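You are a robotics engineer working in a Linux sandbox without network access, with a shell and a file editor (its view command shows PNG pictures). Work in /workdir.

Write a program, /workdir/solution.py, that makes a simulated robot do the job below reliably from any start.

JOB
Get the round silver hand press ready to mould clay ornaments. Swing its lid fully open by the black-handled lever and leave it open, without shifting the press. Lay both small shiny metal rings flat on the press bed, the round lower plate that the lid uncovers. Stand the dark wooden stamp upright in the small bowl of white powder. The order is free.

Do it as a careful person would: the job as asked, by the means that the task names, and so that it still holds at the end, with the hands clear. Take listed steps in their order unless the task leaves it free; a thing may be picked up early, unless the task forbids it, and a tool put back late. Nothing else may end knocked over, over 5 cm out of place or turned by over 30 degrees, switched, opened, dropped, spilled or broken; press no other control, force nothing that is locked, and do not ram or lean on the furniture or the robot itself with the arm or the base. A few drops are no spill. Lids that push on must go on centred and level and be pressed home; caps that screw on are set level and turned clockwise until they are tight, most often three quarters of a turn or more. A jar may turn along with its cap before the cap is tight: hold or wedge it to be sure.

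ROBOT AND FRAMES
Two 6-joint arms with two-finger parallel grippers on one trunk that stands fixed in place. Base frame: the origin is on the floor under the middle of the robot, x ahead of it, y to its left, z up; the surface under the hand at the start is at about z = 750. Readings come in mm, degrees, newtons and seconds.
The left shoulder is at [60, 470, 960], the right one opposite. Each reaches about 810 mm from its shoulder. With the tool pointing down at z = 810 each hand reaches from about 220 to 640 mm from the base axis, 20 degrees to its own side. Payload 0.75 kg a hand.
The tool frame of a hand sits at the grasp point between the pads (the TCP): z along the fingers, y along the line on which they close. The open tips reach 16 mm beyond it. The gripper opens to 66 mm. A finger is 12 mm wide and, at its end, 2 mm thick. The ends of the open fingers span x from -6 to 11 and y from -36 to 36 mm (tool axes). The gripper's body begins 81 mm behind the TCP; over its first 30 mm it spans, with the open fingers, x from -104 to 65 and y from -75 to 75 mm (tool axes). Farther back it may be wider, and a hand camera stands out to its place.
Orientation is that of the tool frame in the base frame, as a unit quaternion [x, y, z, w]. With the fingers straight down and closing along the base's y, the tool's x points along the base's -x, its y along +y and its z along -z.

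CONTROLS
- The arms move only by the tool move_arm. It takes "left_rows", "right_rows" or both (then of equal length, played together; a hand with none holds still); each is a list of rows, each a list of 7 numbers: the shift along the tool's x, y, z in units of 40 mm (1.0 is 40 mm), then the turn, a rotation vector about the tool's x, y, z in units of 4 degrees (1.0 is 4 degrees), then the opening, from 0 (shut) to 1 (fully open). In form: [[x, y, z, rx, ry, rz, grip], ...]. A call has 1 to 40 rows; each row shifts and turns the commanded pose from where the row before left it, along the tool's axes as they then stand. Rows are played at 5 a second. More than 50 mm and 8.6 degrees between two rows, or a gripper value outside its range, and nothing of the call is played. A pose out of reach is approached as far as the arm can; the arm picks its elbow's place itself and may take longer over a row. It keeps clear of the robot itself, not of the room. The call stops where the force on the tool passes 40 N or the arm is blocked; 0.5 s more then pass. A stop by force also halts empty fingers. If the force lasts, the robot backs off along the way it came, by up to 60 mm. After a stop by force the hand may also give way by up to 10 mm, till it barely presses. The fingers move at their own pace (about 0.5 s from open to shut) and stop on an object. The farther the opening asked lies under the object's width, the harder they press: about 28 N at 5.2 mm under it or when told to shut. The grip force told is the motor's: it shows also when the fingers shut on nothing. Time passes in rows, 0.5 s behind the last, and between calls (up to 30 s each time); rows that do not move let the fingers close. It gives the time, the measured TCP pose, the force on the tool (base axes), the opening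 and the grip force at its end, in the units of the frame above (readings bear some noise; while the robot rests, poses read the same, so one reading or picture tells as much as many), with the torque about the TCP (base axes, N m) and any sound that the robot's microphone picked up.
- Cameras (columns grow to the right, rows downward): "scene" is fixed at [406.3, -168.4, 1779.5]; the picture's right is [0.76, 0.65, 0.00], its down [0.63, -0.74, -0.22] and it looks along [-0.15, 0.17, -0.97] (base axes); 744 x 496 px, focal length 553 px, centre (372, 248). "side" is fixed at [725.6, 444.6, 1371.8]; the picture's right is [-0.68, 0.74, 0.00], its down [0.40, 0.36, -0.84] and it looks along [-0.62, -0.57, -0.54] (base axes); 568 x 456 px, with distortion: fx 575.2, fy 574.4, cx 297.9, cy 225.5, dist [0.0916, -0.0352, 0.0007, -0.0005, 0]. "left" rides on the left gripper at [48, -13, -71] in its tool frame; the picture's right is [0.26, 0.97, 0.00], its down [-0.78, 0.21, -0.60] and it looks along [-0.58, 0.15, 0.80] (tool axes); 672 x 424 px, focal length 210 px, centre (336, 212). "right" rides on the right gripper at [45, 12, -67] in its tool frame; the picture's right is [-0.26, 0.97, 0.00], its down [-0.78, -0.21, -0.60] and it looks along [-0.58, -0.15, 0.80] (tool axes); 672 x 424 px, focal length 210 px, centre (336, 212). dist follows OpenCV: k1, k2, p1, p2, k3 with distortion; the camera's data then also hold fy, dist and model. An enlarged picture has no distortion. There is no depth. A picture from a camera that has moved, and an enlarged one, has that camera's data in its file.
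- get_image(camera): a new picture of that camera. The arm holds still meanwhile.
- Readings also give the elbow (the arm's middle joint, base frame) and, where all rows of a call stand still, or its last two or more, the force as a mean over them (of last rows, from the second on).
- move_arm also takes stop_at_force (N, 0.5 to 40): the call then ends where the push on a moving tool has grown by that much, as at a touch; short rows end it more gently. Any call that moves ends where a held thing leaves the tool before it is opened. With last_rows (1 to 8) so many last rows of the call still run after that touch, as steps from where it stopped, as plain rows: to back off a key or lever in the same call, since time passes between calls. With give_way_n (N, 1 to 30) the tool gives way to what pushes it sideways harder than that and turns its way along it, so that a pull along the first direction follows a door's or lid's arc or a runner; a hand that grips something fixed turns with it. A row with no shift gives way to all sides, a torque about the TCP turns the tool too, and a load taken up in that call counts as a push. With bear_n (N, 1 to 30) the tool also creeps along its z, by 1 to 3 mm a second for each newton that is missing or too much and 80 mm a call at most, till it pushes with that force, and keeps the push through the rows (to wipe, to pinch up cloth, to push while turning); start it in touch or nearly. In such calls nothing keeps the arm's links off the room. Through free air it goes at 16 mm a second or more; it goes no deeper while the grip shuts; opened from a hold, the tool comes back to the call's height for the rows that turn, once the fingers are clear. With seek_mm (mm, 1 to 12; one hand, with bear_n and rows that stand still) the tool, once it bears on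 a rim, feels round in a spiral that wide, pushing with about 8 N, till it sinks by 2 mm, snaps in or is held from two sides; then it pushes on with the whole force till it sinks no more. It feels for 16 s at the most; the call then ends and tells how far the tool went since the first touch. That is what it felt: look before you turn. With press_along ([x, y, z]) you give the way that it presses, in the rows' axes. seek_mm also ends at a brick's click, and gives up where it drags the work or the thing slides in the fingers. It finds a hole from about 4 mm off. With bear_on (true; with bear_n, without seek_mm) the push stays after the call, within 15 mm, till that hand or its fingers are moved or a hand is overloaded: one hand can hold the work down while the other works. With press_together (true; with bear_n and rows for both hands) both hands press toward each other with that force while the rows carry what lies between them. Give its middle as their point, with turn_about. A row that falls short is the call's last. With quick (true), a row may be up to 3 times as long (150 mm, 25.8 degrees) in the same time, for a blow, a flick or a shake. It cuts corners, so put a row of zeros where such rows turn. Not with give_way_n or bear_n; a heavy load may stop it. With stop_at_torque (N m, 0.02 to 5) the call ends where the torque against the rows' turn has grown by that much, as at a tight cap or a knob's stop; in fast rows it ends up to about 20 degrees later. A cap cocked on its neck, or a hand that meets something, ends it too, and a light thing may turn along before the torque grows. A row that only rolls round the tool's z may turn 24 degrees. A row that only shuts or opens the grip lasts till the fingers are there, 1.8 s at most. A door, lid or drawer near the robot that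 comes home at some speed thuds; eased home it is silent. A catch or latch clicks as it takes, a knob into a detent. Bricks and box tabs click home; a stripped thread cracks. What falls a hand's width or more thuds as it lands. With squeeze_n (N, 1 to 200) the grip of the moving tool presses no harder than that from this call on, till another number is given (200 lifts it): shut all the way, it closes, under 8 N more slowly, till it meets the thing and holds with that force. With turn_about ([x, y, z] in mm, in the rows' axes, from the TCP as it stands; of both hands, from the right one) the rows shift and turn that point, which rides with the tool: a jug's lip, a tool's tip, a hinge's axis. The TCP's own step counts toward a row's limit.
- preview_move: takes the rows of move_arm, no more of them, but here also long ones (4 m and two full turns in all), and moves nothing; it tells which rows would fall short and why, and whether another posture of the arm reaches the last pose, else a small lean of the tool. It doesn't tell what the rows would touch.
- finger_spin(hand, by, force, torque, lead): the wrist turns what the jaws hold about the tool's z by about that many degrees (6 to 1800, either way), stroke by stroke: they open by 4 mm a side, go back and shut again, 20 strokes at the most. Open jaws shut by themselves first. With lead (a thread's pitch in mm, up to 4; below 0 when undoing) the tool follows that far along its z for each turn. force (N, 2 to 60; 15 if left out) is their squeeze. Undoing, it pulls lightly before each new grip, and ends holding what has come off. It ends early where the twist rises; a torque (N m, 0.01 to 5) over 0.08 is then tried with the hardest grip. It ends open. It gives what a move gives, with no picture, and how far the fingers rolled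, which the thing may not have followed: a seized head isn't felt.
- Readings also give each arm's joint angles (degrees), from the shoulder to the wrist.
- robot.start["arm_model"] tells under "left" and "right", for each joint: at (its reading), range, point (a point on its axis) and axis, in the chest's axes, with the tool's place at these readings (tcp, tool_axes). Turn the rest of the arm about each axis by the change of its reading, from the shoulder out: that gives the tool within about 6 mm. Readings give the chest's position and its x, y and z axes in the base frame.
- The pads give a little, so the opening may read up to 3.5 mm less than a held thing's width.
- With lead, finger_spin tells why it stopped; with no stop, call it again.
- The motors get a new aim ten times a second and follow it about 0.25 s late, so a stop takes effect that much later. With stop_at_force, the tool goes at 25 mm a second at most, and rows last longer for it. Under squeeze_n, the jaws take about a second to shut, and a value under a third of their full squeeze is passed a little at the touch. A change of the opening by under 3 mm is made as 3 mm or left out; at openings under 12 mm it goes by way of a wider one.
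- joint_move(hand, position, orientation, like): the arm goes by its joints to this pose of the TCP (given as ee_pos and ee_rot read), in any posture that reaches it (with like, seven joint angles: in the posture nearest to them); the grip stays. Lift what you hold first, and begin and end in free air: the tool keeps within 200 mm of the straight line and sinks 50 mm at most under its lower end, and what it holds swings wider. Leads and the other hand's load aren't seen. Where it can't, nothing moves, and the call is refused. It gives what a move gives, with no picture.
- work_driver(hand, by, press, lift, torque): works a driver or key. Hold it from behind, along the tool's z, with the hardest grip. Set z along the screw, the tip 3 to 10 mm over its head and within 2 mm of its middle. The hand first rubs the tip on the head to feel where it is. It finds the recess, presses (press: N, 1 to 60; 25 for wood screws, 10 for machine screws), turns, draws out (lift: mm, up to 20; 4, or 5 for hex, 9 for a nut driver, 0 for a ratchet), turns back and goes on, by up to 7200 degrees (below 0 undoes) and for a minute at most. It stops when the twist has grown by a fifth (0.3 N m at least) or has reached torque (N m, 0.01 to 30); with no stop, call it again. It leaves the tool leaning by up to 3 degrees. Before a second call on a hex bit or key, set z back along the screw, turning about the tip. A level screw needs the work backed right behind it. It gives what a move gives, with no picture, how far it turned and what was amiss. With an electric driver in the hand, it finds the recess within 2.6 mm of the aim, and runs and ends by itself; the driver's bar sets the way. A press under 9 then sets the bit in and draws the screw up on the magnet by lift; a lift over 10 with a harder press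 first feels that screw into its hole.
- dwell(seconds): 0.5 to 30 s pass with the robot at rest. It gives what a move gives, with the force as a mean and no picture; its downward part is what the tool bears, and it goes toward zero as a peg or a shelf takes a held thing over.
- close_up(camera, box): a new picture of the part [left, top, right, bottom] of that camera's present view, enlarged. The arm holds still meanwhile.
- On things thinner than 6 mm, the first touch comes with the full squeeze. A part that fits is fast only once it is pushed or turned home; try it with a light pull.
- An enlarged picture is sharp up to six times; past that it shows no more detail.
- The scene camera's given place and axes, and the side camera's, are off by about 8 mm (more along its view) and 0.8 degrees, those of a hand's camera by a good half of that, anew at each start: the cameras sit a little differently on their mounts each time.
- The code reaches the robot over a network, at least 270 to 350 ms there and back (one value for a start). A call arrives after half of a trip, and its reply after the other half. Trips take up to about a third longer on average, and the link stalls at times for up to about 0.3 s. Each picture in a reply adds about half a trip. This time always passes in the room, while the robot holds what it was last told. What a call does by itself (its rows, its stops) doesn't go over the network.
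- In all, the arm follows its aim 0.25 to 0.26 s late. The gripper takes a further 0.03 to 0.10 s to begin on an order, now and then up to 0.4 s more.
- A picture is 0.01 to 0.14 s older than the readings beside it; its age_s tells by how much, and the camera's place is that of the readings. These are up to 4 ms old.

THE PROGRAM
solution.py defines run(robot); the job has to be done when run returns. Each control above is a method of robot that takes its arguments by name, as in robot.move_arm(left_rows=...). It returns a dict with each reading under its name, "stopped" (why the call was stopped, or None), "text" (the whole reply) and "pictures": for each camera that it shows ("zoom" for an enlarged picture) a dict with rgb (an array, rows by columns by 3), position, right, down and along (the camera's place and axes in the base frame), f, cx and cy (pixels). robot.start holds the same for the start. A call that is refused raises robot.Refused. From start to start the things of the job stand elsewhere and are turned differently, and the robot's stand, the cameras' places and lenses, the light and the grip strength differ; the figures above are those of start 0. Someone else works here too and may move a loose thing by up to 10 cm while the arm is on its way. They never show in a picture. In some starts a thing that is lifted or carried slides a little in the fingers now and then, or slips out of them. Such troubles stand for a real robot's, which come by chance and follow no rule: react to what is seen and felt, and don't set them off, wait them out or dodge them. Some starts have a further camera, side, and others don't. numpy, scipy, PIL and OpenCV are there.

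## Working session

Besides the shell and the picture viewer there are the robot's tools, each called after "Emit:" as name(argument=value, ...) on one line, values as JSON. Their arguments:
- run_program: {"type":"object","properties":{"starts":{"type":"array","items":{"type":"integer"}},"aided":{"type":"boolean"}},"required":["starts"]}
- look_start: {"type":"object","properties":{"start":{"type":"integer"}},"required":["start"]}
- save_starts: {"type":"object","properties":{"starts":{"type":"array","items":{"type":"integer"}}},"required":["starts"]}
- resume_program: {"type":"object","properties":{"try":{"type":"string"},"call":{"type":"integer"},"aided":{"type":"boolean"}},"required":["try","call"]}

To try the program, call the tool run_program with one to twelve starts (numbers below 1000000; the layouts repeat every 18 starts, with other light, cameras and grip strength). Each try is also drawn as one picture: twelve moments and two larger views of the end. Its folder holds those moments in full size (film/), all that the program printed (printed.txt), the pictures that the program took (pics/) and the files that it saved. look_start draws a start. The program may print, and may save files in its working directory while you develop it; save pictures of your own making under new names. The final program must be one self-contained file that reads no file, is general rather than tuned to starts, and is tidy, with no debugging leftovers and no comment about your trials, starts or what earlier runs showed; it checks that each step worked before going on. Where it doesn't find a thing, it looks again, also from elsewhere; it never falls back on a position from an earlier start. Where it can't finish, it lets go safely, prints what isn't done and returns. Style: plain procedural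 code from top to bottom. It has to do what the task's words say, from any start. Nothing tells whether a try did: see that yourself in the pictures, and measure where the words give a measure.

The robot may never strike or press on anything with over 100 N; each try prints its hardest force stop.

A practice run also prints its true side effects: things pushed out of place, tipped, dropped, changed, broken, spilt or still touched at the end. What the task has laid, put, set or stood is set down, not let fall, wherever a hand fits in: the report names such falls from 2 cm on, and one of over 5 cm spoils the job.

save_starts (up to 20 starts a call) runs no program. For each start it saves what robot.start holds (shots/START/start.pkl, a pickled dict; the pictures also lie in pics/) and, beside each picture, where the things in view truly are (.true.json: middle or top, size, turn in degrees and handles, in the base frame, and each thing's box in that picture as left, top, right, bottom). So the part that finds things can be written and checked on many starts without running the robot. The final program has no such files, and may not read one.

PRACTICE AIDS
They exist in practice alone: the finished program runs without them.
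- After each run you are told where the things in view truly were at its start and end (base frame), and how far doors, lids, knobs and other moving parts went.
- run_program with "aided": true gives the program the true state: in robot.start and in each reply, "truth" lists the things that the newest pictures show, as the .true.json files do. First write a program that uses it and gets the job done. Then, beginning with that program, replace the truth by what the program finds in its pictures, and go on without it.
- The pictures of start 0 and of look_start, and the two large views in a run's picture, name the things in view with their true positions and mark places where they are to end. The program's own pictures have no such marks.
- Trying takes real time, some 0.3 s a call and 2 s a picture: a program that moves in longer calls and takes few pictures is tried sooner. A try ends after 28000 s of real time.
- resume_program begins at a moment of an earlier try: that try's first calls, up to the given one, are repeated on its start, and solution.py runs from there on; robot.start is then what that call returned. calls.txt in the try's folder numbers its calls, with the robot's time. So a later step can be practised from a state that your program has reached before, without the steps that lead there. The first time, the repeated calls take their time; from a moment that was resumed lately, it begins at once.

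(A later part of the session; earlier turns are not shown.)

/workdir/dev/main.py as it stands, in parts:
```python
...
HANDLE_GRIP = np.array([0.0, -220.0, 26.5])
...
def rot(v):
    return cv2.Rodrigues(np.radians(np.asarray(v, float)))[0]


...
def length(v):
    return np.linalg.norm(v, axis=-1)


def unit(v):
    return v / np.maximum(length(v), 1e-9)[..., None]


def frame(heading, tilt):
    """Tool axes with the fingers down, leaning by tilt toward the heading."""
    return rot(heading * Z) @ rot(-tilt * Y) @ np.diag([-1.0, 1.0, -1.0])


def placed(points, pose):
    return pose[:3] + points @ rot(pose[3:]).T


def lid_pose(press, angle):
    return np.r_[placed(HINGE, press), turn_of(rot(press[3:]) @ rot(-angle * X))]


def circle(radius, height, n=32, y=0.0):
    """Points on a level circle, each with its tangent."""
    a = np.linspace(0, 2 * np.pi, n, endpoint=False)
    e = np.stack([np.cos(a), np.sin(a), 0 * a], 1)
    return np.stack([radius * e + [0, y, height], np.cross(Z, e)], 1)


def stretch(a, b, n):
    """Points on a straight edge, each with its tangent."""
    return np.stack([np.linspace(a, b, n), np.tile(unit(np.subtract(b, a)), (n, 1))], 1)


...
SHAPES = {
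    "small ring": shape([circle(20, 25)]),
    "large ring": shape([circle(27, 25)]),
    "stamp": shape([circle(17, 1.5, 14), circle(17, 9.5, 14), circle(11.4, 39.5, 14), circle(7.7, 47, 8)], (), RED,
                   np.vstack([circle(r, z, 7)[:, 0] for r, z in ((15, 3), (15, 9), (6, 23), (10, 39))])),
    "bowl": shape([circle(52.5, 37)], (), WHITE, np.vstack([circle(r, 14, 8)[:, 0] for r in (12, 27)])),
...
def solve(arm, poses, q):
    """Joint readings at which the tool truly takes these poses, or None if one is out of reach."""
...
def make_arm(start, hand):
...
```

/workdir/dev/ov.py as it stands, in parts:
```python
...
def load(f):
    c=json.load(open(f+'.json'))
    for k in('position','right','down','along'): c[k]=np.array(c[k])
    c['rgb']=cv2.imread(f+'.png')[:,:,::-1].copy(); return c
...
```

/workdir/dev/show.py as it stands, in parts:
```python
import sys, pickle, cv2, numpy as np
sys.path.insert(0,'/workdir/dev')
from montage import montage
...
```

Emit:
run_program(starts=[0,3,10,5])

```text
start 0: the program ran to its end; ended at 91 s after 130 calls; force stops 0; side effects: none; picture: runs/008_start0/film.png
truly, at the start (base frame, mm): press lid middle [410.0, 28.0, 786.0], turned to -0.0 degrees (shut 0.0, open 105.0); small ring form middle [256.0, 101.0, 762.0], turned -167.0 degrees; press bed top [410.0, 40.0, 771.0], turned 0.0 degrees; middle ring form middle [254.0, -59.0, 762.0], turned -120.0 degrees; flower clay stamp middle [233.0, -192.0, 773.0], turned 11.0 degrees; chalk bowl top [317.0, -297.0, 754.0], turned 106.0 degrees; hand press middle [410.0, 12.0, 771.0], turned 0.0 degrees; chalk powder bowl middle [317.0, -297.0, 768.0], turned 106.0 degrees
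truly, at the end (base frame, mm): press lid middle [410.0, 28.0, 786.0], turned to -0.0 degrees (shut 0.0, open 105.0); small ring form middle [256.0, 101.0, 762.0], turned -167.0 degrees; press bed top [410.0, 40.0, 771.0], turned 0.0 degrees; middle ring form middle [254.0, -59.0, 762.0], turned -120.0 degrees; flower clay stamp middle [233.0, -192.0, 773.0], turned 11.0 degrees; chalk bowl top [317.0, -297.0, 754.0], turned 106.0 degrees; newspaper sheet middle [625.0, -195.0, 750.0], its own corners [[482.0, -42.0, 750.0], [499.0, -362.0, 751.0], [768.0, -348.0, 750.0], [751.0, -28.0, 751.0]], 100% lying open; small stock lump middle [889.0, -221.0, 770.0]; big steel bowl middle [925.0, -255.0, 780.0], turned -90.0 degrees; big stock lump middle [925.0, -290.0, 784.0]; middle stock lump middle [951.0, -217.0, 775.0]; wheel head middle [630.0, -475.0, 815.0], turned to 0.0 degrees (shut 0.0, open 360.0); small clay slab middle [680.0, 156.0, 774.0]; large clay slab middle [682.0, 174.0, 761.0]; ball stylus middle [1011.0, -416.0, 829.0], turned -90.0 degrees; wide steel plate middle [671.0, 176.0, 759.0], turned -90.0 degrees
truly, parts that move: press lid turns from 0 (shut) to 105 (open) degrees: -0 at the start, -0 to -0 on the way, -0 at the end; left table drawer slides from 0 (shut) to 320 (open) mm: 0 at the start, 0 to 0 on the way, 0 at the end; wheel head turns from 0 (shut) to 360 (open) degrees: 0 at the start, 0 to 0 on the way, 0 at the end; right table drawer slides from 0 (shut) to 320 (open) mm: 0 at the start, 0 to 0 on the way, 0 at the end

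start 3: the program ran to its end; ended at 56 s after 28 calls; force stops 0; side effects: none; picture: runs/008_start3/film.png
truly, at the start (base frame, mm): press lid middle [460.0, -22.0, 786.0], turned to -0.0 degrees (shut 0.0, open 105.0); small ring form middle [305.0, 2.0, 762.0], turned -110.0 degrees; press bed top [460.0, -10.0, 771.0], turned 0.0 degrees; middle ring form middle [318.0, -125.0, 762.0], turned -6.0 degrees; flower clay stamp middle [289.0, -231.0, 773.0], turned 66.0 degrees; chalk bowl top [395.0, -379.0, 754.0], turned 74.0 degrees; chalk powder bowl middle [395.0, -379.0, 768.0], turned 74.0 degrees; hand press middle [460.0, -38.0, 771.0], turned 0.0 degrees
truly, at the end (base frame, mm): press lid middle [460.0, -22.0, 786.0], turned to -0.0 degrees (shut 0.0, open 105.0); small ring form middle [305.0, 2.0, 762.0], turned -110.0 degrees; press bed top [460.0, -10.0, 771.0], turned 0.0 degrees; middle ring form middle [318.0, -125.0, 762.0], turned -6.0 degrees; flower clay stamp middle [289.0, -231.0, 773.0], turned 66.0 degrees; chalk bowl top [395.0, -379.0, 754.0], turned 74.0 degrees; newspaper sheet middle [675.0, -245.0, 750.0], its own corners [[532.0, -92.0, 750.0], [548.0, -412.0, 751.0], [818.0, -398.0, 750.0], [801.0, -78.0, 751.0]], 100% lying open; small stock lump middle [939.0, -271.0, 770.0]; string lights lead middle [428.0, 635.0, 1170.0]; small clay slab middle [730.0, 106.0, 774.0]; big steel bowl middle [975.0, -305.0, 780.0], turned -90.0 degrees; large clay slab middle [732.0, 124.0, 761.0]; hand press middle [460.0, -38.0, 771.0], turned 0.0 degrees; wide steel plate middle [721.0, 125.0, 759.0], turned -90.0 degrees; middle stock lump middle [1001.0, -267.0, 775.0]; big stock lump middle [975.0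, -340.0, 784.0]
truly, parts that move: press lid turns from 0 (shut) to 105 (open) degrees: -0 at the start, -0 to -0 on the way, -0 at the end; left table drawer slides from 0 (shut) to 320 (open) mm: 0 at the start, 0 to 0 on the way, 0 at the end; wheel head turns from 0 (shut) to 360 (open) degrees: 0 at the start, 0 to 0 on the way, 0 at the end; right table drawer slides from 0 (shut) to 320 (open) mm: 0 at the start, 0 to 0 on the way, 0 at the end

start 10: the program ran to its end; ended at 52 s after 27 calls; force stops 1, the hardest at 40 N; side effects: none; picture: runs/008_start10/film.png
truly, at the start (base frame, mm): press lid middle [460.0, 78.0, 786.0], turned to -0.0 degrees (shut 0.0, open 105.0); small ring form middle [281.0, 44.0, 762.0], turned -138.0 degrees; press bed top [460.0, 90.0, 771.0], turned 0.0 degrees; middle ring form middle [309.0, -145.0, 762.0], turned -86.0 degrees; flower clay stamp middle [280.0, -55.0, 773.0], turned 152.0 degrees; chalk bowl top [435.0, -333.0, 754.0], turned -43.0 degrees; hand press middle [460.0, 62.0, 771.0], turned 0.0 degrees; chalk powder bowl middle [435.0, -333.0, 768.0], turned -43.0 degrees
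truly, at the end (base frame, mm): press lid middle [460.0, 78.0, 786.0], turned to -0.0 degrees (shut 0.0, open 105.0); small ring form middle [281.0, 44.0, 762.0], turned -138.0 degrees; press bed top [460.0, 90.0, 771.0], turned 0.0 degrees; middle ring form middle [309.0, -145.0, 762.0], turned -86.0 degrees; flower clay stamp middle [280.0, -55.0, 773.0], turned 152.0 degrees; chalk bowl top [435.0, -333.0, 754.0], turned -43.0 degrees; newspaper sheet middle [675.0, -145.0, 750.0], its own corners [[532.0, 8.0, 750.0], [549.0, -312.0, 751.0], [818.0, -298.0, 750.0], [801.0, 22.0, 751.0]], 100% lying open; wheel head middle [680.0, -425.0, 815.0], turned to 0.0 degrees (shut 0.0, open 360.0); banding wheel middle [680.0, -425.0, 773.0], turned -90.0 degrees; big steel bowl middle [975.0, -205.0, 780.0], turned -90.0 degrees; big stock lump middle [975.0, -240.0, 784.0]; middle stock lump middle [1001.0, -167.0, 775.0]; chalk powder bowl middle [435.0, -333.0, 768.0], turned -43.0 degrees; socket switch middle [350.0, 733.0, 1022.0], turned to 8.0 degrees (shut -8.0, open 8.0); hand press middle [460.0, 62.0, 771.0], turned 0.0 degrees; small clay slab middle [730.0, 206.0, 774.0]
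truly, parts that move: press lid turns from 0 (shut) to 105 (open) degrees: -0 at the start, -0 to -0 on the way, -0 at the end; socket switch turns from -8 (shut) to 8 (open) degrees: 8 at the start, 8 to 8 on the way, 8 at the end; right table drawer slides from 0 (shut) to 320 (open) mm: 0 at the start, 0 to 0 on the way, 0 at the end; wheel head turns from 0 (shut) to 360 (open) degrees: 0 at the start, 0 to 0 on the way, 0 at the end

start 5: the program ran to its end; ended at 55 s after 28 calls; force stops 0; side effects: none; picture: runs/008_start5/film.png
truly, at the start (base frame, mm): press lid middle [410.0, -22.0, 786.0], turned to -0.0 degrees (shut 0.0, open 105.0); small ring form middle [236.0, 92.0, 762.0], turned -172.0 degrees; press bed top [410.0, -10.0, 771.0], turned 0.0 degrees; middle ring form middle [262.0, -83.0, 762.0], turned -156.0 degrees; flower clay stamp middle [265.0, -317.0, 773.0], turned -154.0 degrees; chalk bowl top [385.0, -392.0, 754.0], turned -88.0 degrees; string lights lead middle [378.0, 635.0, 1170.0]; socket switch middle [300.0, 633.0, 1022.0], turned to 8.0 degrees (shut -8.0, open 8.0); chalk powder bowl middle [385.0, -392.0, 768.0], turned -88.0 degrees; small steel bowl middle [618.0, 398.0, 768.0], turned -90.0 degrees; tall vase middle [759.0, 538.0, 963.0], turned -90.0 degrees; hand press middle [410.0, -38.0, 771.0], turned 0.0 degrees
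truly, at the end (base frame, mm): press lid middle [410.0, -22.0, 786.0], turned to -0.0 degrees (shut 0.0, open 105.0); small ring form middle [236.0, 92.0, 762.0], turned -172.0 degrees; press bed top [410.0, -10.0, 771.0], turned 0.0 degrees; middle ring form middle [262.0, -83.0, 762.0], turned -156.0 degrees; flower clay stamp middle [265.0, -317.0, 773.0], turned -154.0 degrees; chalk bowl top [385.0, -392.0, 754.0], turned -88.0 degrees; newspaper sheet middle [625.0, -245.0, 750.0], its own corners [[482.0, -92.0, 750.0], [498.0, -412.0, 751.0], [768.0, -398.0, 750.0], [751.0, -78.0, 751.0]], 100% lying open; small stock lump middle [889.0, -271.0, 770.0]; socket switch middle [300.0, 633.0, 1022.0], turned to 8.0 degrees (shut -8.0, open 8.0); big steel bowl middle [925.0, -305.0, 780.0], turned -90.0 degrees; middle stock lump middle [951.0, -267.0, 775.0]; string lights lead middle [378.0, 635.0, 1170.0]; big stock lump middle [925.0, -340.0, 784.0]; small clay slab middle [680.0, 106.0, 774.0]; large clay slab middle [682.0, 124.0, 761.0]; wide steel plate middle [671.0, 125.0, 759.0], turned -90.0 degrees
truly, parts that move: press lid turns from 0 (shut) to 105 (open) degrees: -0 at the start, -0 to -0 on the way, -0 at the end; socket switch turns from -8 (shut) to 8 (open) degrees: 8 at the start, 8 to 8 on the way, 8 at the end; wheel head turns from 0 (shut) to 360 (open) degrees: 0 at the start, 0 to 0 on the way, 0 at the end
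```

```bash
cd /workdir && cut -c1-700 runs/008_start0/notes.txt; for s in 3 10 5; do echo == $s; cut -c1-200 runs/008_start$s/notes.txt; done
```

```text
{'stopped': None, 'text': 'every row is in reach', 'every row is in reach': '', 'pictures': {}}
{'stopped': None, 'text': "right hand would fall short: row 1 (row 1: the arm would meet the robot's body; short by 21.0 mm and 7.0 degrees; no clear posture reaches the last pose from here; it does with the tool turned by [0.0, 15.0, 0.0] degrees about the base axes)", 'right hand would fall short': "row 1 (row 1: the arm would meet the robot's body; short by 21.0 mm and 7.0 degrees; no clear posture reaches the last pose from here; it does with the tool turned by [0.0, 15.0, 0.0] degrees about the base axes)", 'pictures': {}}
{'stopped': None, 'text': 'right hand would fall short: row 1 (row 1: joint 2 at its end (1 is at the shoulder); short by 15.0 mm and 1.0 degrees; no clear posture reaches the last pose from here; it does with the tool turned by [25.0, -17.0, 0.0] degrees about the base axes)', 'right hand would fall short': 'row 1 (row 1: joint 2 at its end (1 is at the shoulder); short by 15.0 mm and 1.0 degrees; no clear posture reaches the last pose from here; it does with the tool turned by [25.0, -17.0, 0.0] degrees about the base axes)', 'pictures': {}}
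0 0 66 765 min x 204.84375 right hand would fall short: row 1 (row 1: the arm would meet the robot's body; short by 5.0 mm and 1.0 degrees; no clear posture reaches the last pose from here; it does with the tool turned by [-11.0, 11.0, 0.0] degrees about the base axes)
0 20 66 765 min x 265.3125 right hand would fall short: row 1 (row 1: the arm would meet the robot's body; short by 8.0 mm and 3.0 degrees; no clear posture reaches the last pose from here; it does with the tool turned by [-14.0, 0.0, -5.0] degrees about the base axes)
0 35 66 765 min x 276.5625 right hand would fall short: row 1 (row 1: the arm would meet the robot's body; short by 8.0 mm and 3.0 degrees; no clear posture reaches the last pose from here; it does with the tool turned by [-12.0, 0.0, -9.0] degrees about the base axes)
45 0 66 765 min x 237.1875 right hand would fall short: row 1 (row 1: the arm would meet the robot's body; short by 5.0 mm and 0.0 degrees; no clear posture reaches the last pose from here; it does with the tool turned by [-11.0, 11.0, 0.0] degrees about the base axes)
45 20 66 765 min x 252.65625 right hand would fall short: row 1 (row 1: the arm would meet the robot's body; short by 4.0 mm and 0.0 degrees; no clear posture reaches the last pose from here; it does with the tool turned by [-11.0, 11.0, 0.0] degrees about the base axes)
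90 0 66 765 min x 237.1875 right hand would fall short: row 1 (row 1: the arm would meet the robot's body; short by 5.0 mm and 1.0 degrees; no clear posture reaches the last pose from here; it does with the tool turned by [-11.0, 11.0, 0.0] degrees about the base axes)
90 0 40 765 min x 237.1875 right hand would fall short: row 1 (row 1: the arm would meet the robot's body; short by 5.0 mm and 1.0 degrees; no clear posture reaches the last pose from here; it does with the tool turned by [-11.0, 11.0, 0.0] degrees about the base axes)
90 20 66 765 min x 249.84375 right hand would fall short: row 1 (row 1: the arm would meet the robot's body; short by 3.0 mm and 1.0 degrees; no clear posture reaches the last pose from here; it does with the tool turned by [-15.0, 0.0, 0.0] degrees about the base axes)
135 20 66 765 min x 224.53125 right hand would fall short: row 1 (row 1: the arm would meet the robot's body; short by 4.0 mm and 2.0 degrees; another posture of the arm reaches the last pose)
0 -15 66 765 min x 190.78125 right hand would fall short: row 1 (row 1: the arm would meet the robot's body; short by 7.0 mm and 2.0 degrees; no clear posture reaches the last pose from here; it does with the tool turned by [-10.0, 11.0, 3.0] degrees about the base axes)
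0 0 66 790 min x 197.8125 right hand would fall short: row 1 (row 1: the arm would meet the robot's body; short by 3.0 mm and 1.0 degrees; no clear posture reaches the last pose from here; it does with the tool turned by [-11.0, 11.0, 0.0] degrees about the base axes)
0 0 66 810 min x 190.78125 right hand would fall short: row 1 (row 1: the arm would meet the robot's body; short by 6.0 mm and 2.0 degrees; no clear posture reaches the last pose from here; it does with the tool turned by [-11.0, 11.0, 0.0] degrees about the base axes)
90 0 66 810 min x 225.9375 right hand would fall short: row 1 (row 1: the arm would meet the robot's body; short by 4.0 mm and 1.0 degrees; no clear posture reaches the last pose from here; it does with the tool turned by [-11.0, 11.0, 0.0] degrees about the base axes)
90 0 66 840 min x 211.875 right hand would fall short: row 1 (row 1: the arm would meet the robot's body; short by 3.0 mm and 1.0 degrees; no clear posture reaches the last pose from here; it does with the tool turned by [-11.0, 11.0, 0.0] degrees about the base axes)
right 75 [ 608.1 -225.9  875.1] [37.2 75. ] down [3.6 0.8 5.4] [0.4 0.3] up [ 3.3  1.9 -8.9] 10 [-2.  -0.7]
right 60 [ 656.9 -204.1  851.6] [48.8 59.4] down [2.4 1.6 5.9] [0.1 0.9] up [ 5.1  2.3 -8.1] 10 [-2.6  0. ]
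right 50 [ 683.6 -192.3  833.2] [56.4 49.3] down [2.7 1.2 5.4] [-0.4  1.7] up [ 3.8  0.7 -8.7] 10 [-3.1  0.7]
right 42 [ 701.2 -184.4  817.2] [61.5 43.1] down [-8.9 -3.8  5.7] [0.1 0.3] up [ 0.4  0.9 -8.9] 9 [-3.   0.5]
right 35 [ 713.9 -178.8  802.7] [67.  35.8] down [-5.4 -2.6  4.6] [0.1 0.4] up [ 1.   1.7 -9.1] 9 [-3.6  1.7]
== 3
right 75 [ 608.4 -226.   875. ] [37.2 74.6] down [4.2 1.4 6.1] [0.2 0.8] up [ 3.3  1.4 -7.9] 9 [-2.2 -0.3]
right 60 [ 657.2 -204.3  851.5] [48.4 60.5] down [-10.   -3.9   4.8] [ 0.3 -0. ] up [-2.5 -0.3 -9.4] 10 [-2.9  0.4]
right 50 [ 683.9 -192.4  833.1] [55.4 50.8] down [7.  3.8 4.9] [0.4 0.1] up [-2.3 -0.1 -9.6] 10 [-2.6 -0.4]
right 42 [ 701.5 -184.6  817.1] [62.1 41.6] down [1.  1.6 5.4] [0.  0.7] up [-2.  -1.  -8.5] 9 [-3.3  1.1]
right 35 [ 714.2 -178.9  802.6] [67.  34.8] down [8.1 2.7 4.7] [-0.1  1.3] up [ 5.4  2.2 -7.6] 10 [-3.2  0.9]
== 10
right 75 [ 608.3 -226.   875.1] [37.3 74.8] down [5.6 2.  6.1] [0.2 0.7] up [ 3.4  1.5 -8.6] 9 [-2.3 -0.3]
right 60 [ 657.2 -204.3  851.7] [48.2 60.4] down [3.3 2.1 5.5] [0.4 0.3] up [-2.  -0.9 -9. ] 9 [-2.6 -0. ]
right 50 [ 683.8 -192.5  833.2] [56.5 49. ] down [9.5 4.1 4.8] [-0.4  1.7] up [-3.9 -0.3 -8.8] 10 [-2.8  0.1]
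right 42 [ 701.5 -184.6  817.3] [62.  42.1] down [-2.5 -2.2  4.7] [-0.   0.8] up [-4.2 -0.7 -7.2] 8 [-3.3  1. ]
right 35 [ 714.1 -179.   802.8] the right arm was stopped: stopped in row 5 (right hand): the force on the tool passed its limit at 40 N (the readings are from after the stop); the commanded pose is n
== 5
right 75 [ 608.1 -226.   875.1] [37.1 75. ] down [3.1 2.2 6.5] [0.4 0.4] up [ 1.4  0.3 -8.6] 9 [-2.4 -0. ]
right 60 [ 657.  -204.3  851.7] [48.6 59.8] down [-7.7 -2.7  4.8] [-0.   0.8] up [ 4.3  1.4 -8.9] 10 [-2.5 -0.2]
right 50 [ 683.6 -192.4  833.2] [56.1 49.5] down [5.3 2.1 5.1] [0. 1.] up [ 0.   1.4 -9.3] 9 [-2.9  0.4]
right 42 [ 701.2 -184.6  817.3] [62.3 41.7] down [-18.6  -9.5   4.8] [-0.5  1.4] up [35.6 14.6 -3.7] 39 [-3.7  2.2]
right 35 [ 713.9 -178.9  802.7] [66.8 35.8] down [-1.2 -1.   4.9] [-0.1  0.9] up [-3.  -0.9 -7.6] 8 [-3.1  1.2]
```

```bash
cd /workdir && cat dev/tab.py | head -20; python - <<'E'
import sys; sys.path.insert(0,'dev')
import json,glob
for i in range(18):
    T={}
    for f in glob.glob(f'shots/{i}/pics/*.true.json'):
        d=json.load(open(f)); d=d if isinstance(d,list) else d.get('things',d)
        for t in d: T[t['name']]=t
    g=lambda n: (T[n].get('centre') or T[n].get('top') or T[n].get('middle'))[:2] if n in T else None
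    print(i,g('press bed'),'L',g('middle ring form'),'S',g('small ring form'),'st',g('flower clay stamp'),'b',g('chalk powder bowl'))
E
```

```text
import json,pickle,glob,sys,numpy as np
def truth(i):
    T={}
    for f in glob.glob(f'shots/{i}/pics/*.true.json'):
        for t in json.load(open(f))['things']: T[t['name']]=t
    return T
if __name__=='__main__':
  for i in sorted(int(d.split('/')[1]) for d in glob.glob('shots/*')):
    T=truth(i); s=pickle.load(open(f'shots/{i}/start.pkl','rb'))
    print(i,list(s['pictures']),'L',s['left_ee_pos'],s['left_ee_rot'],'R',s['right_ee_pos'],s['right_ee_rot'],'chest',s['chest position'],s['arm_model']['left']['point'][1],s['arm_model']['right']['point'][1])
    p=s['pictures']['scene']; print('   scene',p['position'],p['along'],p['f'],p['rgb'].shape, p.get('dist'), [ (c,s['pictures'][c]['f'],s['pictures'][c]['rgb'].shape,s['pictures'][c].get('dist')) for c in ('left','right')])
    for n,t in sorted(T.items()):
        print('     ',n,{k:v for k,v in t.items() if k not in('name','box','moves','tilt')})
0 [410.0, 40.0] L [254.0, -59.0] S [256.0, 101.0] st [233.0, -192.0] b [317.0, -297.0]
1 [410.0, 90.0] L [244.0, 100.0] S [230.0, 14.0] st [410.0, -162.0] b [419.0, -257.0]
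2 [410.0, 90.0] L [252.0, -26.0] S [242.0, 56.0] st [323.0, -180.0] b [316.0, -291.0]
3 [460.0, -10.0] L [318.0, -125.0] S [305.0, 2.0] st [289.0, -231.0] b [395.0, -379.0]
4 [410.0, 40.0] L [254.0, -95.0] S [264.0, 23.0] st [406.0, -209.0] b [381.0, -382.0]
5 [410.0, -10.0] L [262.0, -83.0] S [236.0, 92.0] st [265.0, -317.0] b [385.0, -392.0]
6 [460.0, 40.0] L [331.0, -182.0] S [295.0, 38.0] st [425.0, -249.0] b [385.0, -362.0]
7 [410.0, -10.0] L [241.0, -163.0] S [286.0, -70.0] st [332.0, -210.0] b [379.0, -338.0]
8 [410.0, 90.0] L [276.0, -62.0] S [256.0, 145.0] st [282.0, -199.0] b [416.0, -300.0]
9 [410.0, -10.0] L [236.0, -178.0] S [275.0, -82.0] st [321.0, -226.0] b [301.0, -371.0]
10 [460.0, 90.0] L [309.0, -145.0] S [281.0, 44.0] st [280.0, -55.0] b [435.0, -333.0]
11 [410.0, 40.0] L [275.0, -93.0] S [232.0, 10.0] st [324.0, -233.0] b [381.0, -344.0]
12 [460.0, 40.0] L [295.0, -36.0] S [314.0, 82.0] st [333.0, -186.0] b [366.0, -291.0]
13 [410.0, -10.0] L [259.0, -188.0] S [246.0, 53.0] st [271.0, -360.0] b None
14 [460.0, 90.0] L [300.0, -23.0] S [323.0, 91.0] st [302.0, -114.0] b [384.0, -248.0]
15 [410.0, 40.0] L [283.0, -79.0] S [254.0, -9.0] st [233.0, -192.0] b [353.0, -255.0]
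16 [410.0, -10.0] L [259.0, -78.0] S [244.0, 28.0] st [296.0, -221.0] b [394.0, -391.0]
17 [460.0, -10.0] L [327.0, -260.0] S [320.0, 89.0] st [351.0, -386.0] b [441.0, -247.0]
```

```bash
cd /workdir && cat > dev/lid2.py <<'E'
import sys,pickle,itertools,time; sys.path.insert(0,'/workdir/dev')
from main import *
from tab import truth
np.set_printoptions(precision=0, suppress=True, linewidth=200)
s=pickle.load(open('/workdir/shots/0/start.pkl','rb'))
arms=[make_arm(s,h) for h in ('left','right')]
def clearance(poses, opening, points):
    g = opening / 2
    boxes = [([-25, -75, -111], [25, 75, -81]), ([-104, -30, -125], [0, 30, -81]), ([25, -35, -111], [65, 35, -68]),([-40,-40,-230],[40,40,-111])]
    for x0, x1, thick, z0, z1 in ((-7, 9, 5, 8, 17), (-11, 11, 10, -3, 8), (-15, 13, 15, -14, -3), (-22, 17, 23, -30, -14),(-30,24,40,-81,-30)):
        boxes += [([x0, g, z0], [x1, g + thick, z1]), ([x0, -g - thick, z0], [x1, -g, z1])]
    low, high = np.swapaxes(boxes, 0, 1)
    local = np.vstack([(points - p) @ R for p, R in poses])[:, None]
    return length(local - np.clip(local, low, high)).min()
LIDP=np.vstack([circle(81.4,0,48,-95),circle(60,2,24,-95),circle(30,6,12,-95),stretch([0,0,25],[0,-185,30],14)])[:,0]
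def pose(press,angle,d):
    lid=lid_pose(press,angle); R=rot(lid[3:])
    z=frame(*d)[:,2]; y=unit(np.cross(R[:,1],z))
    if y@(R[:,2])*0+ (y@frame(*d)[:,1])<0 and angle==0: pass
    return placed(HANDLE_GRIP,lid)+8*z,z,y
def swing(press,angles,d0,d1,sgn):
    out=[]
    for a in angles:
        p,z,y=pose(press,a,np.array(d0)+(np.array(d1)-d0)*a/105)
        y=y*sgn; out.append((p,np.c_[np.cross(y,z),y,z]))
    return out
angles=np.linspace(0,105,6)
if __name__=='__main__':
  for px,py in itertools.product((410,460),(-10,40,90)):
    press=np.array([px,py,750,0,0,0.])
    base=np.vstack([placed(SHAPES['press']['bulk'],press)])
    for arm in arms:
        res=[]
        H0,H1=((-50,-40,-30,-20),(-45,-30,-15)) if arm['hand']=='left' else ((10,25,40),(30,45,60))
        for d0 in itertools.product(H0,(40,48,55)):
            for d1 in itertools.product(H1,(55,70,85)):
                sg=1 if pose(press,0,d0)[2]@frame(*d0)[:,1]>0 else -1
                P=swing(press,angles,d0,d1,sg)
                path=solve(arm,P,np.array([50.,30,80,0,50,0]))
                if path is None: continue
                roll=min(np.degrees(np.arccos(abs(R[0,1]))) for p,R in P)
                lean=max(np.degrees(np.arcsin(abs(R[:,2]@rot(lid_pose(press,a)[3:])[:,1]))) for a,(p,R) in zip(angles,P))
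                cl=min(clearance([q],40 if a==0 else 26,np.vstack([base,placed(LIDP,lid_pose(press,a))])) for a,q in zip(angles,P))
                e,j2,pit,lim=path[:,2].min(),path[:,1].max(),abs(path[:,4]).min(),abs(path[:,[3,5]]).max()
                m=min((e-30)/2,(67-j2)*2,(roll-25)/2,cl,pit-5,170-lim,(70-lean)/2)
                res.append((m,d0,d1,np.array([e,j2,pit,lim,roll,lean,cl]),np.round(path[:,2])))
        res.sort(key=lambda r:-r[0])
        for r in res[:2]: print(px,py,arm['hand'],'%.1f'%r[0],*r[1:])
E
time python dev/lid2.py
```

```text
410 -10 left 10.5 (-40, 55) (-15, 70) [ 58.  60.  23. 147.  46.  32.  12.] [ 58.  67.  80.  95. 111. 126.]
410 -10 left 9.3 (-40, 55) (-15, 55) [ 58.  60.  23. 113.  44.  38.  12.] [ 58.  65.  76.  90. 105. 119.]
410 -10 right 8.6 (10, 48) (45, 70) [ 54.  48.  22. 119.  42.  39.  14.] [115. 114. 106.  92.  75.  54.]
410 -10 right 8.6 (10, 55) (45, 70) [ 54.  48.  22. 119.  42.  37.  13.] [117. 116. 108.  94.  76.  54.]
410 40 left 13.0 (-20, 55) (-15, 70) [ 64.  57.  37. 153.  53.  23.  13.] [ 64.  74.  87. 103. 119. 135.]
410 40 left 12.9 (-20, 55) (-15, 55) [ 64.  57.  26. 113.  51.  38.  13.] [ 64.  72.  84.  98. 113. 127.]
410 40 right 2.6 (10, 40) (60, 85) [ 43.  59.   8. 148.  30.  42.  10.] [101. 103.  98.  87.  70.  43.]
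410 40 right 2.6 (10, 48) (60, 85) [ 43.  59.   8. 148.  30.  40.  10.] [104. 106. 100.  88.  71.  43.]
410 90 left 12.9 (-20, 55) (-15, 55) [ 81.  49.  20. 111.  51.  38.  13.] [ 81.  88.  97. 109. 121. 134.]
410 90 left 11.3 (-30, 55) (-15, 55) [ 87.  46.  20. 111.  48.  38.  13.] [ 87.  92. 100. 110. 122. 134.]
460 -10 left 5.8 (-50, 55) (-15, 55) [ 50.  63.  13. 106.  39.  39.   6.] [ 50.  59.  71.  84.  98. 112.]
460 -10 left 5.8 (-50, 55) (-15, 70) [ 50.  63.  13. 147.  41.  39.   6.] [ 50.  62.  75.  90. 105. 120.]
460 -10 right 5.2 (10, 55) (45, 70) [ 40.  55.  22. 140.  42.  37.  13.] [110. 109. 101.  87.  68.  40.]
460 -10 right 5.2 (25, 55) (45, 70) [ 40.  55.  16. 140.  42.  43.  12.] [115. 113. 104.  89.  69.  40.]
460 40 left 12.5 (-30, 55) (-15, 70) [ 63.  58.  27. 155.  50.  24.  13.] [ 63.  71.  84.  98. 113. 127.]
460 40 left 11.5 (-20, 55) (-15, 55) [ 55.  61.  21. 107.  51.  38.  13.] [ 55.  64.  77.  91. 106. 119.]
460 90 left 10.1 (-30, 55) (-15, 55) [ 79.  50.  15. 105.  48.  38.  13.] [ 79.  84.  93. 103. 114. 126.]
460 90 left 10.1 (-20, 55) (-15, 55) [ 73.  52.  15. 105.  51.  38.  13.] [ 73.  80.  90. 102. 114. 126.]
real	0m10.710s
user	0m10.164s
sys	0m0.116s
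```

```bash
cd /workdir && cat > dev/lid3.py <<'E'
from lid2 import *
import lid2, main
arm=arms[0]
for px,py in ((460,-10),(410,-10),(460,40),(460,90)):
  press=np.array([px,py,750,0,0,0.])
  tab=np.array([[x,y,750.] for x in range(px-250,px+50,12) for y in range(py-220,py+100,12)])
  base=np.vstack([placed(SHAPES['press']['bulk'],press),tab])
  for gy in (-215,-230):
    lid2.HANDLE_GRIP[1]=gy
    res=[]
    for d0 in itertools.product((-50,-42,-35,-28,-20),(50,56,62,68)):
        for d1 in ((-15,62),):
            sg=1 if pose(press,0,d0)[2]@frame(*d0)[:,1]>0 else -1
            P=swing(press,angles,d0,d1,sg)
            path=solve(arm,P,np.array([50.,30,80,0,50,0]))
            if path is None: continue
            roll=[np.degrees(np.arccos(abs(R[0,1]))) for p,R in P]
            lean=[np.degrees(np.arcsin(abs(R[:,2]@rot(lid_pose(press,a)[3:])[:,1]))) for a,(p,R) in zip(angles,P)]
            cl=[clearance([q],38 if a==0 else 26,np.vstack([base,placed(LIDP,lid_pose(press,a))])) for a,q in zip(angles,P)]
            e,j2,pit,lim=path[:,2].min(),path[:,1].max(),abs(path[:,4]).min(),abs(path[:,[3,5]]).max()
            m=min((e-30)/2,(67-j2)*3,(min(roll)-25)/2,min(cl),pit-3,170-lim)
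            res.append((m,d0,d1,np.array([e,j2,pit,lim]),np.array(roll),np.array(lean),np.array(cl)))
    res.sort(key=lambda r:-r[0])
    for r in res[:3]: print(px,py,gy,'%.1f'%r[0],*r[1:])
E
cd dev && time python lid3.py
```

```text
460 -10 -215 9.8 (-42, 56) (-15, 62) [ 51.  63.  19. 129.] [48. 45. 47. 54. 67. 83.] [34. 16.  1. 16. 27. 31.] [10. 15. 17. 19. 19. 18.]
460 -10 -215 6.3 (-42, 50) (-15, 62) [ 44.  65.  26. 129.] [42. 41. 44. 53. 66. 83.] [31. 13.  4. 18. 28. 31.] [13. 16. 18. 19. 19. 18.]
460 -10 -215 6.1 (-50, 50) (-15, 62) [ 47.  63.  20. 129.] [37. 37. 41. 50. 65. 83.] [36. 17.  2. 17. 28. 31.] [ 9. 15. 17. 19. 19. 18.]
460 -10 -230 3.4 (-50, 56) (-15, 62) [ 46.  66.  14. 124.] [44. 41. 44. 51. 65. 83.] [39. 20.  1. 15. 27. 31.] [ 3. 21. 30. 33. 32. 30.]
460 -10 -230 1.6 (-42, 62) (-15, 62) [ 48.  66.  18. 124.] [54. 49. 49. 55. 67. 83.] [36. 19.  1. 14. 26. 31.] [ 4. 21. 30. 33. 32. 30.]
460 -10 -230 0.8 (-42, 68) (-15, 62) [ 51.  67.  19. 124.] [61. 53. 51. 56. 67. 83.] [38. 22.  4. 12. 25. 31.] [ 1. 19. 28. 32. 32. 30.]
410 -10 -215 11.2 (-35, 56) (-15, 62) [ 58.  60.  28. 132.] [51. 47. 50. 56. 68. 83.] [28. 12.  4. 17. 27. 31.] [12. 16. 18. 19. 19. 18.]
410 -10 -215 11.2 (-28, 56) (-15, 62) [ 52.  63.  34. 132.] [53. 50. 52. 59. 69. 83.] [23.  8.  6. 18. 27. 31.] [13. 16. 18. 19. 19. 18.]
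410 -10 -215 10.1 (-28, 62) (-15, 62) [ 56.  63.  34. 132.] [59. 54. 55. 60. 70. 83.] [24. 11.  3. 16. 26. 31.] [10. 16. 18. 19. 19. 18.]
410 -10 -230 10.5 (-35, 56) (-15, 62) [ 51.  63.  30. 127.] [51. 47. 50. 56. 68. 83.] [28. 12.  4. 17. 27. 31.] [13. 24. 31. 33. 31. 30.]
410 -10 -230 9.8 (-42, 56) (-15, 62) [ 56.  61.  21. 127.] [48. 45. 47. 54. 67. 83.] [34. 16.  1. 16. 27. 31.] [10. 23. 30. 33. 31. 30.]
410 -10 -230 8.0 (-35, 62) (-15, 62) [ 55.  63.  29. 127.] [57. 52. 52. 57. 68. 83.] [30. 15.  1. 15. 26. 31.] [ 8. 23. 30. 33. 32. 30.]
460 40 -215 12.5 (-28, 56) (-15, 62) [ 64.  57.  24. 136.] [53. 50. 52. 59. 69. 83.] [23.  8.  6. 18. 27. 31.] [13. 16. 18. 19. 19. 18.]
460 40 -215 12.4 (-20, 56) (-15, 62) [ 58.  60.  24. 136.] [54. 53. 55. 61. 71. 83.] [16.  4.  9. 20. 27. 31.] [12. 17. 19. 19. 19. 18.]
460 40 -215 11.7 (-20, 62) (-15, 62) [ 60.  61.  24. 136.] [60. 57. 58. 62. 71. 83.] [18.  6.  6. 18. 26. 31.] [12. 16. 18. 19. 19. 18.]
460 40 -230 12.5 (-28, 56) (-15, 62) [ 58.  60.  23. 129.] [53. 50. 52. 59. 69. 83.] [23.  8.  6. 18. 27. 31.] [13. 26. 31. 33. 31. 30.]
460 40 -230 11.2 (-35, 56) (-15, 62) [ 62.  58.  22. 129.] [51. 47. 50. 56. 68. 83.] [28. 12.  4. 17. 27. 31.] [13. 24. 31. 33. 31. 30.]
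460 40 -230 10.9 (-28, 62) (-15, 62) [ 61.  60.  23. 129.] [59. 54. 55. 60. 70. 83.] [24. 11.  3. 16. 26. 31.] [11. 25. 31. 33. 32. 30.]
460 90 -215 12.5 (-28, 56) (-15, 62) [ 80.  50.  19. 145.] [53. 50. 52. 59. 69. 83.] [23.  8.  6. 18. 27. 31.] [13. 16. 18. 19. 19. 18.]
460 90 -215 12.4 (-20, 56) (-15, 62) [ 75.  52.  19. 145.] [54. 53. 55. 61. 71. 83.] [16.  4.  9. 20. 27. 31.] [12. 17. 19. 19. 19. 18.]
460 90 -215 11.7 (-20, 62) (-15, 62) [ 78.  53.  19. 145.] [60. 57. 58. 62. 71. 83.] [18.  6.  6. 18. 26. 31.] [12. 16. 18. 19. 19. 18.]
460 90 -230 12.8 (-20, 56) (-15, 62) [ 71.  54.  17. 137.] [54. 53. 55. 61. 71. 83.] [16.  4.  9. 20. 27. 31.] [13. 29. 32. 33. 31. 30.]
460 90 -230 12.5 (-28, 56) (-15, 62) [ 76.  52.  17. 137.] [53. 50. 52. 59. 69. 83.] [23.  8.  6. 18. 27. 31.] [13. 26. 31. 33. 31. 30.]
460 90 -230 11.9 (-20, 62) (-15, 62) [ 73.  55.  17. 137.] [60. 57. 58. 62. 71. 83.] [18.  6.  6. 18. 26. 31.] [12. 28. 31. 33. 32. 30.]
real	0m1.974s
user	0m2.079s
sys	0m0.066s
```

```bash
cd /workdir/dev && python - <<'E'
import numpy as np, pickle
from main import *
np.set_printoptions(precision=0, suppress=True, linewidth=200)
D=[(0,0,765,205),(0,20,765,265),(0,35,765,276.5),(45,0,765,237),(45,20,765,252.6),(90,0,765,237),(90,20,765,250),(135,20,765,224.5),(0,-15,765,191),(0,0,790,198),(0,0,810,191),(90,0,810,226),(90,0,840,212)]
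def clearance(poses, opening, points):
    g = opening / 2
    boxes = [([-25, -75, -111], [25, 75, -81]), ([-104, -30, -125], [0, 30, -81]), ([25, -35, -111], [65, 35, -68]),([-40,-40,-230],[40,40,-111])]
    for x0, x1, thick, z0, z1 in ((-7, 9, 5, 8, 17), (-11, 11, 10, -3, 8), (-15, 13, 15, -14, -3), (-22, 17, 23, -30, -14),(-30,24,36,-81,-30)):
        boxes += [([x0, g, z0], [x1, g + thick, z1]), ([x0, -g - thick, z0], [x1, -g, z1])]
    low, high = np.swapaxes(boxes, 0, 1)
    local = np.vstack([(points - p) @ R for p, R in poses])[:, None]
    return length(local - np.clip(local, low, high)).min()
for x0,z0 in ((160,800),(160,815),(170,800),(170,810),(170,820),(180,800),(180,820)):
    S=np.array([[x,y,z] for x,z in ((x0,z0),(x0,z0-25),(x0-25,z0),(x0-50,z0)) for y in range(-300,100,5)],float)
    print(x0,z0,np.array([clearance([(np.array([x,-100,z]),frame(h,t))],66,S) for h,t,z,x in D]))
L=pickle.load(open('../runs/007_start10/log.pkl','rb'))
print([round(L[i][0]['opening'],1) for i in (33,34,35,36)])
# slab edge from side camera of start 0
s=pickle.load(open('../shots/0/start.pkl','rb'))
def ray(c,u):
    P=s['pictures'][c]; R=np.array([P['right'],P['down'],P['along']]).T
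    K=np.array([[P['f'],0,P['cx']],[0,P.get('fy',P['f']),P['cy']],[0,0,1]])
    n=cv2.undistortPoints(np.array([[u]],float),K,np.array(P.get('dist') or [0]*5,float))[0,0]
    return np.array(P['position']),R@np.r_[n,1]
for u in ((114,152),(568,403)):
    p,d=ray('side',u)
    print([ (z,(p+d*(z-p[2])/d[2])[:2]) for z in (800,815,830,845)])
E
```

```text
160 800 [21. 22. 10. 11. 11.  8. 21.  5. 16. 21. 20. 22. 27.]
160 815 [18. 17.  2. 11.  6.  8. 21.  6. 19. 15. 17. 13. 16.]
170 800 [11. 13.  2.  2.  7.  0. 11.  1.  6. 12. 10. 13. 23.]
170 810 [11.  9.  0.  2.  0.  0. 11.  0.  8. 11.  9.  9. 14.]
170 820 [11.  5.  0.  2.  0.  0. 11.  0.  8.  4.  6.  4.  5.]
180 800 [ 1.  7.  0.  0.  0.  0.  1.  0.  0.  4.  2.  4. 23.]
180 820 [1. 0. 0. 0. 0. 0. 1. 0. 1. 0. 0. 0. 3.]
[65.8, 55.2, 55.2, 55.2]Traceback (most recent call last):
  File "<stdin>", line 26, in <module>
  File "<stdin>", line 23, in ray
ValueError: The truth value of an array with more than one element is ambiguous. Use a.any() or a.all()
```

```bash
cd /workdir/dev && python - <<'E'
import numpy as np, pickle, cv2
np.set_printoptions(precision=0, suppress=True, linewidth=200)
s=pickle.load(open('../shots/0/start.pkl','rb'))
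def ray(c,u):
    P=s['pictures'][c]; R=np.array([P['right'],P['down'],P['along']]).T
    K=np.array([[P['f'],0,P['cx']],[0,P.get('fy',P['f']),P['cy']],[0,0,1]])
    n=cv2.undistortPoints(np.array([[u]],float),K,np.array(P['dist'],float))[0,0]
    return np.array(P['position']),R@np.r_[n,1]
for u in ((114,152),(568,403)):
    p,d=ray('side',u)
    print([ (z,(p+d*(z-p[2])/d[2])[:2]) for z in (800,815,830,845)])
E
```

```text
[(800, array([ 120., -685.])), (815, array([ 136., -656.])), (830, array([ 151., -626.])), (845, array([ 167., -596.]))]
[(800, array([139., 355.])), (815, array([154., 357.])), (830, array([170., 359.])), (845, array([185., 362.]))]
```

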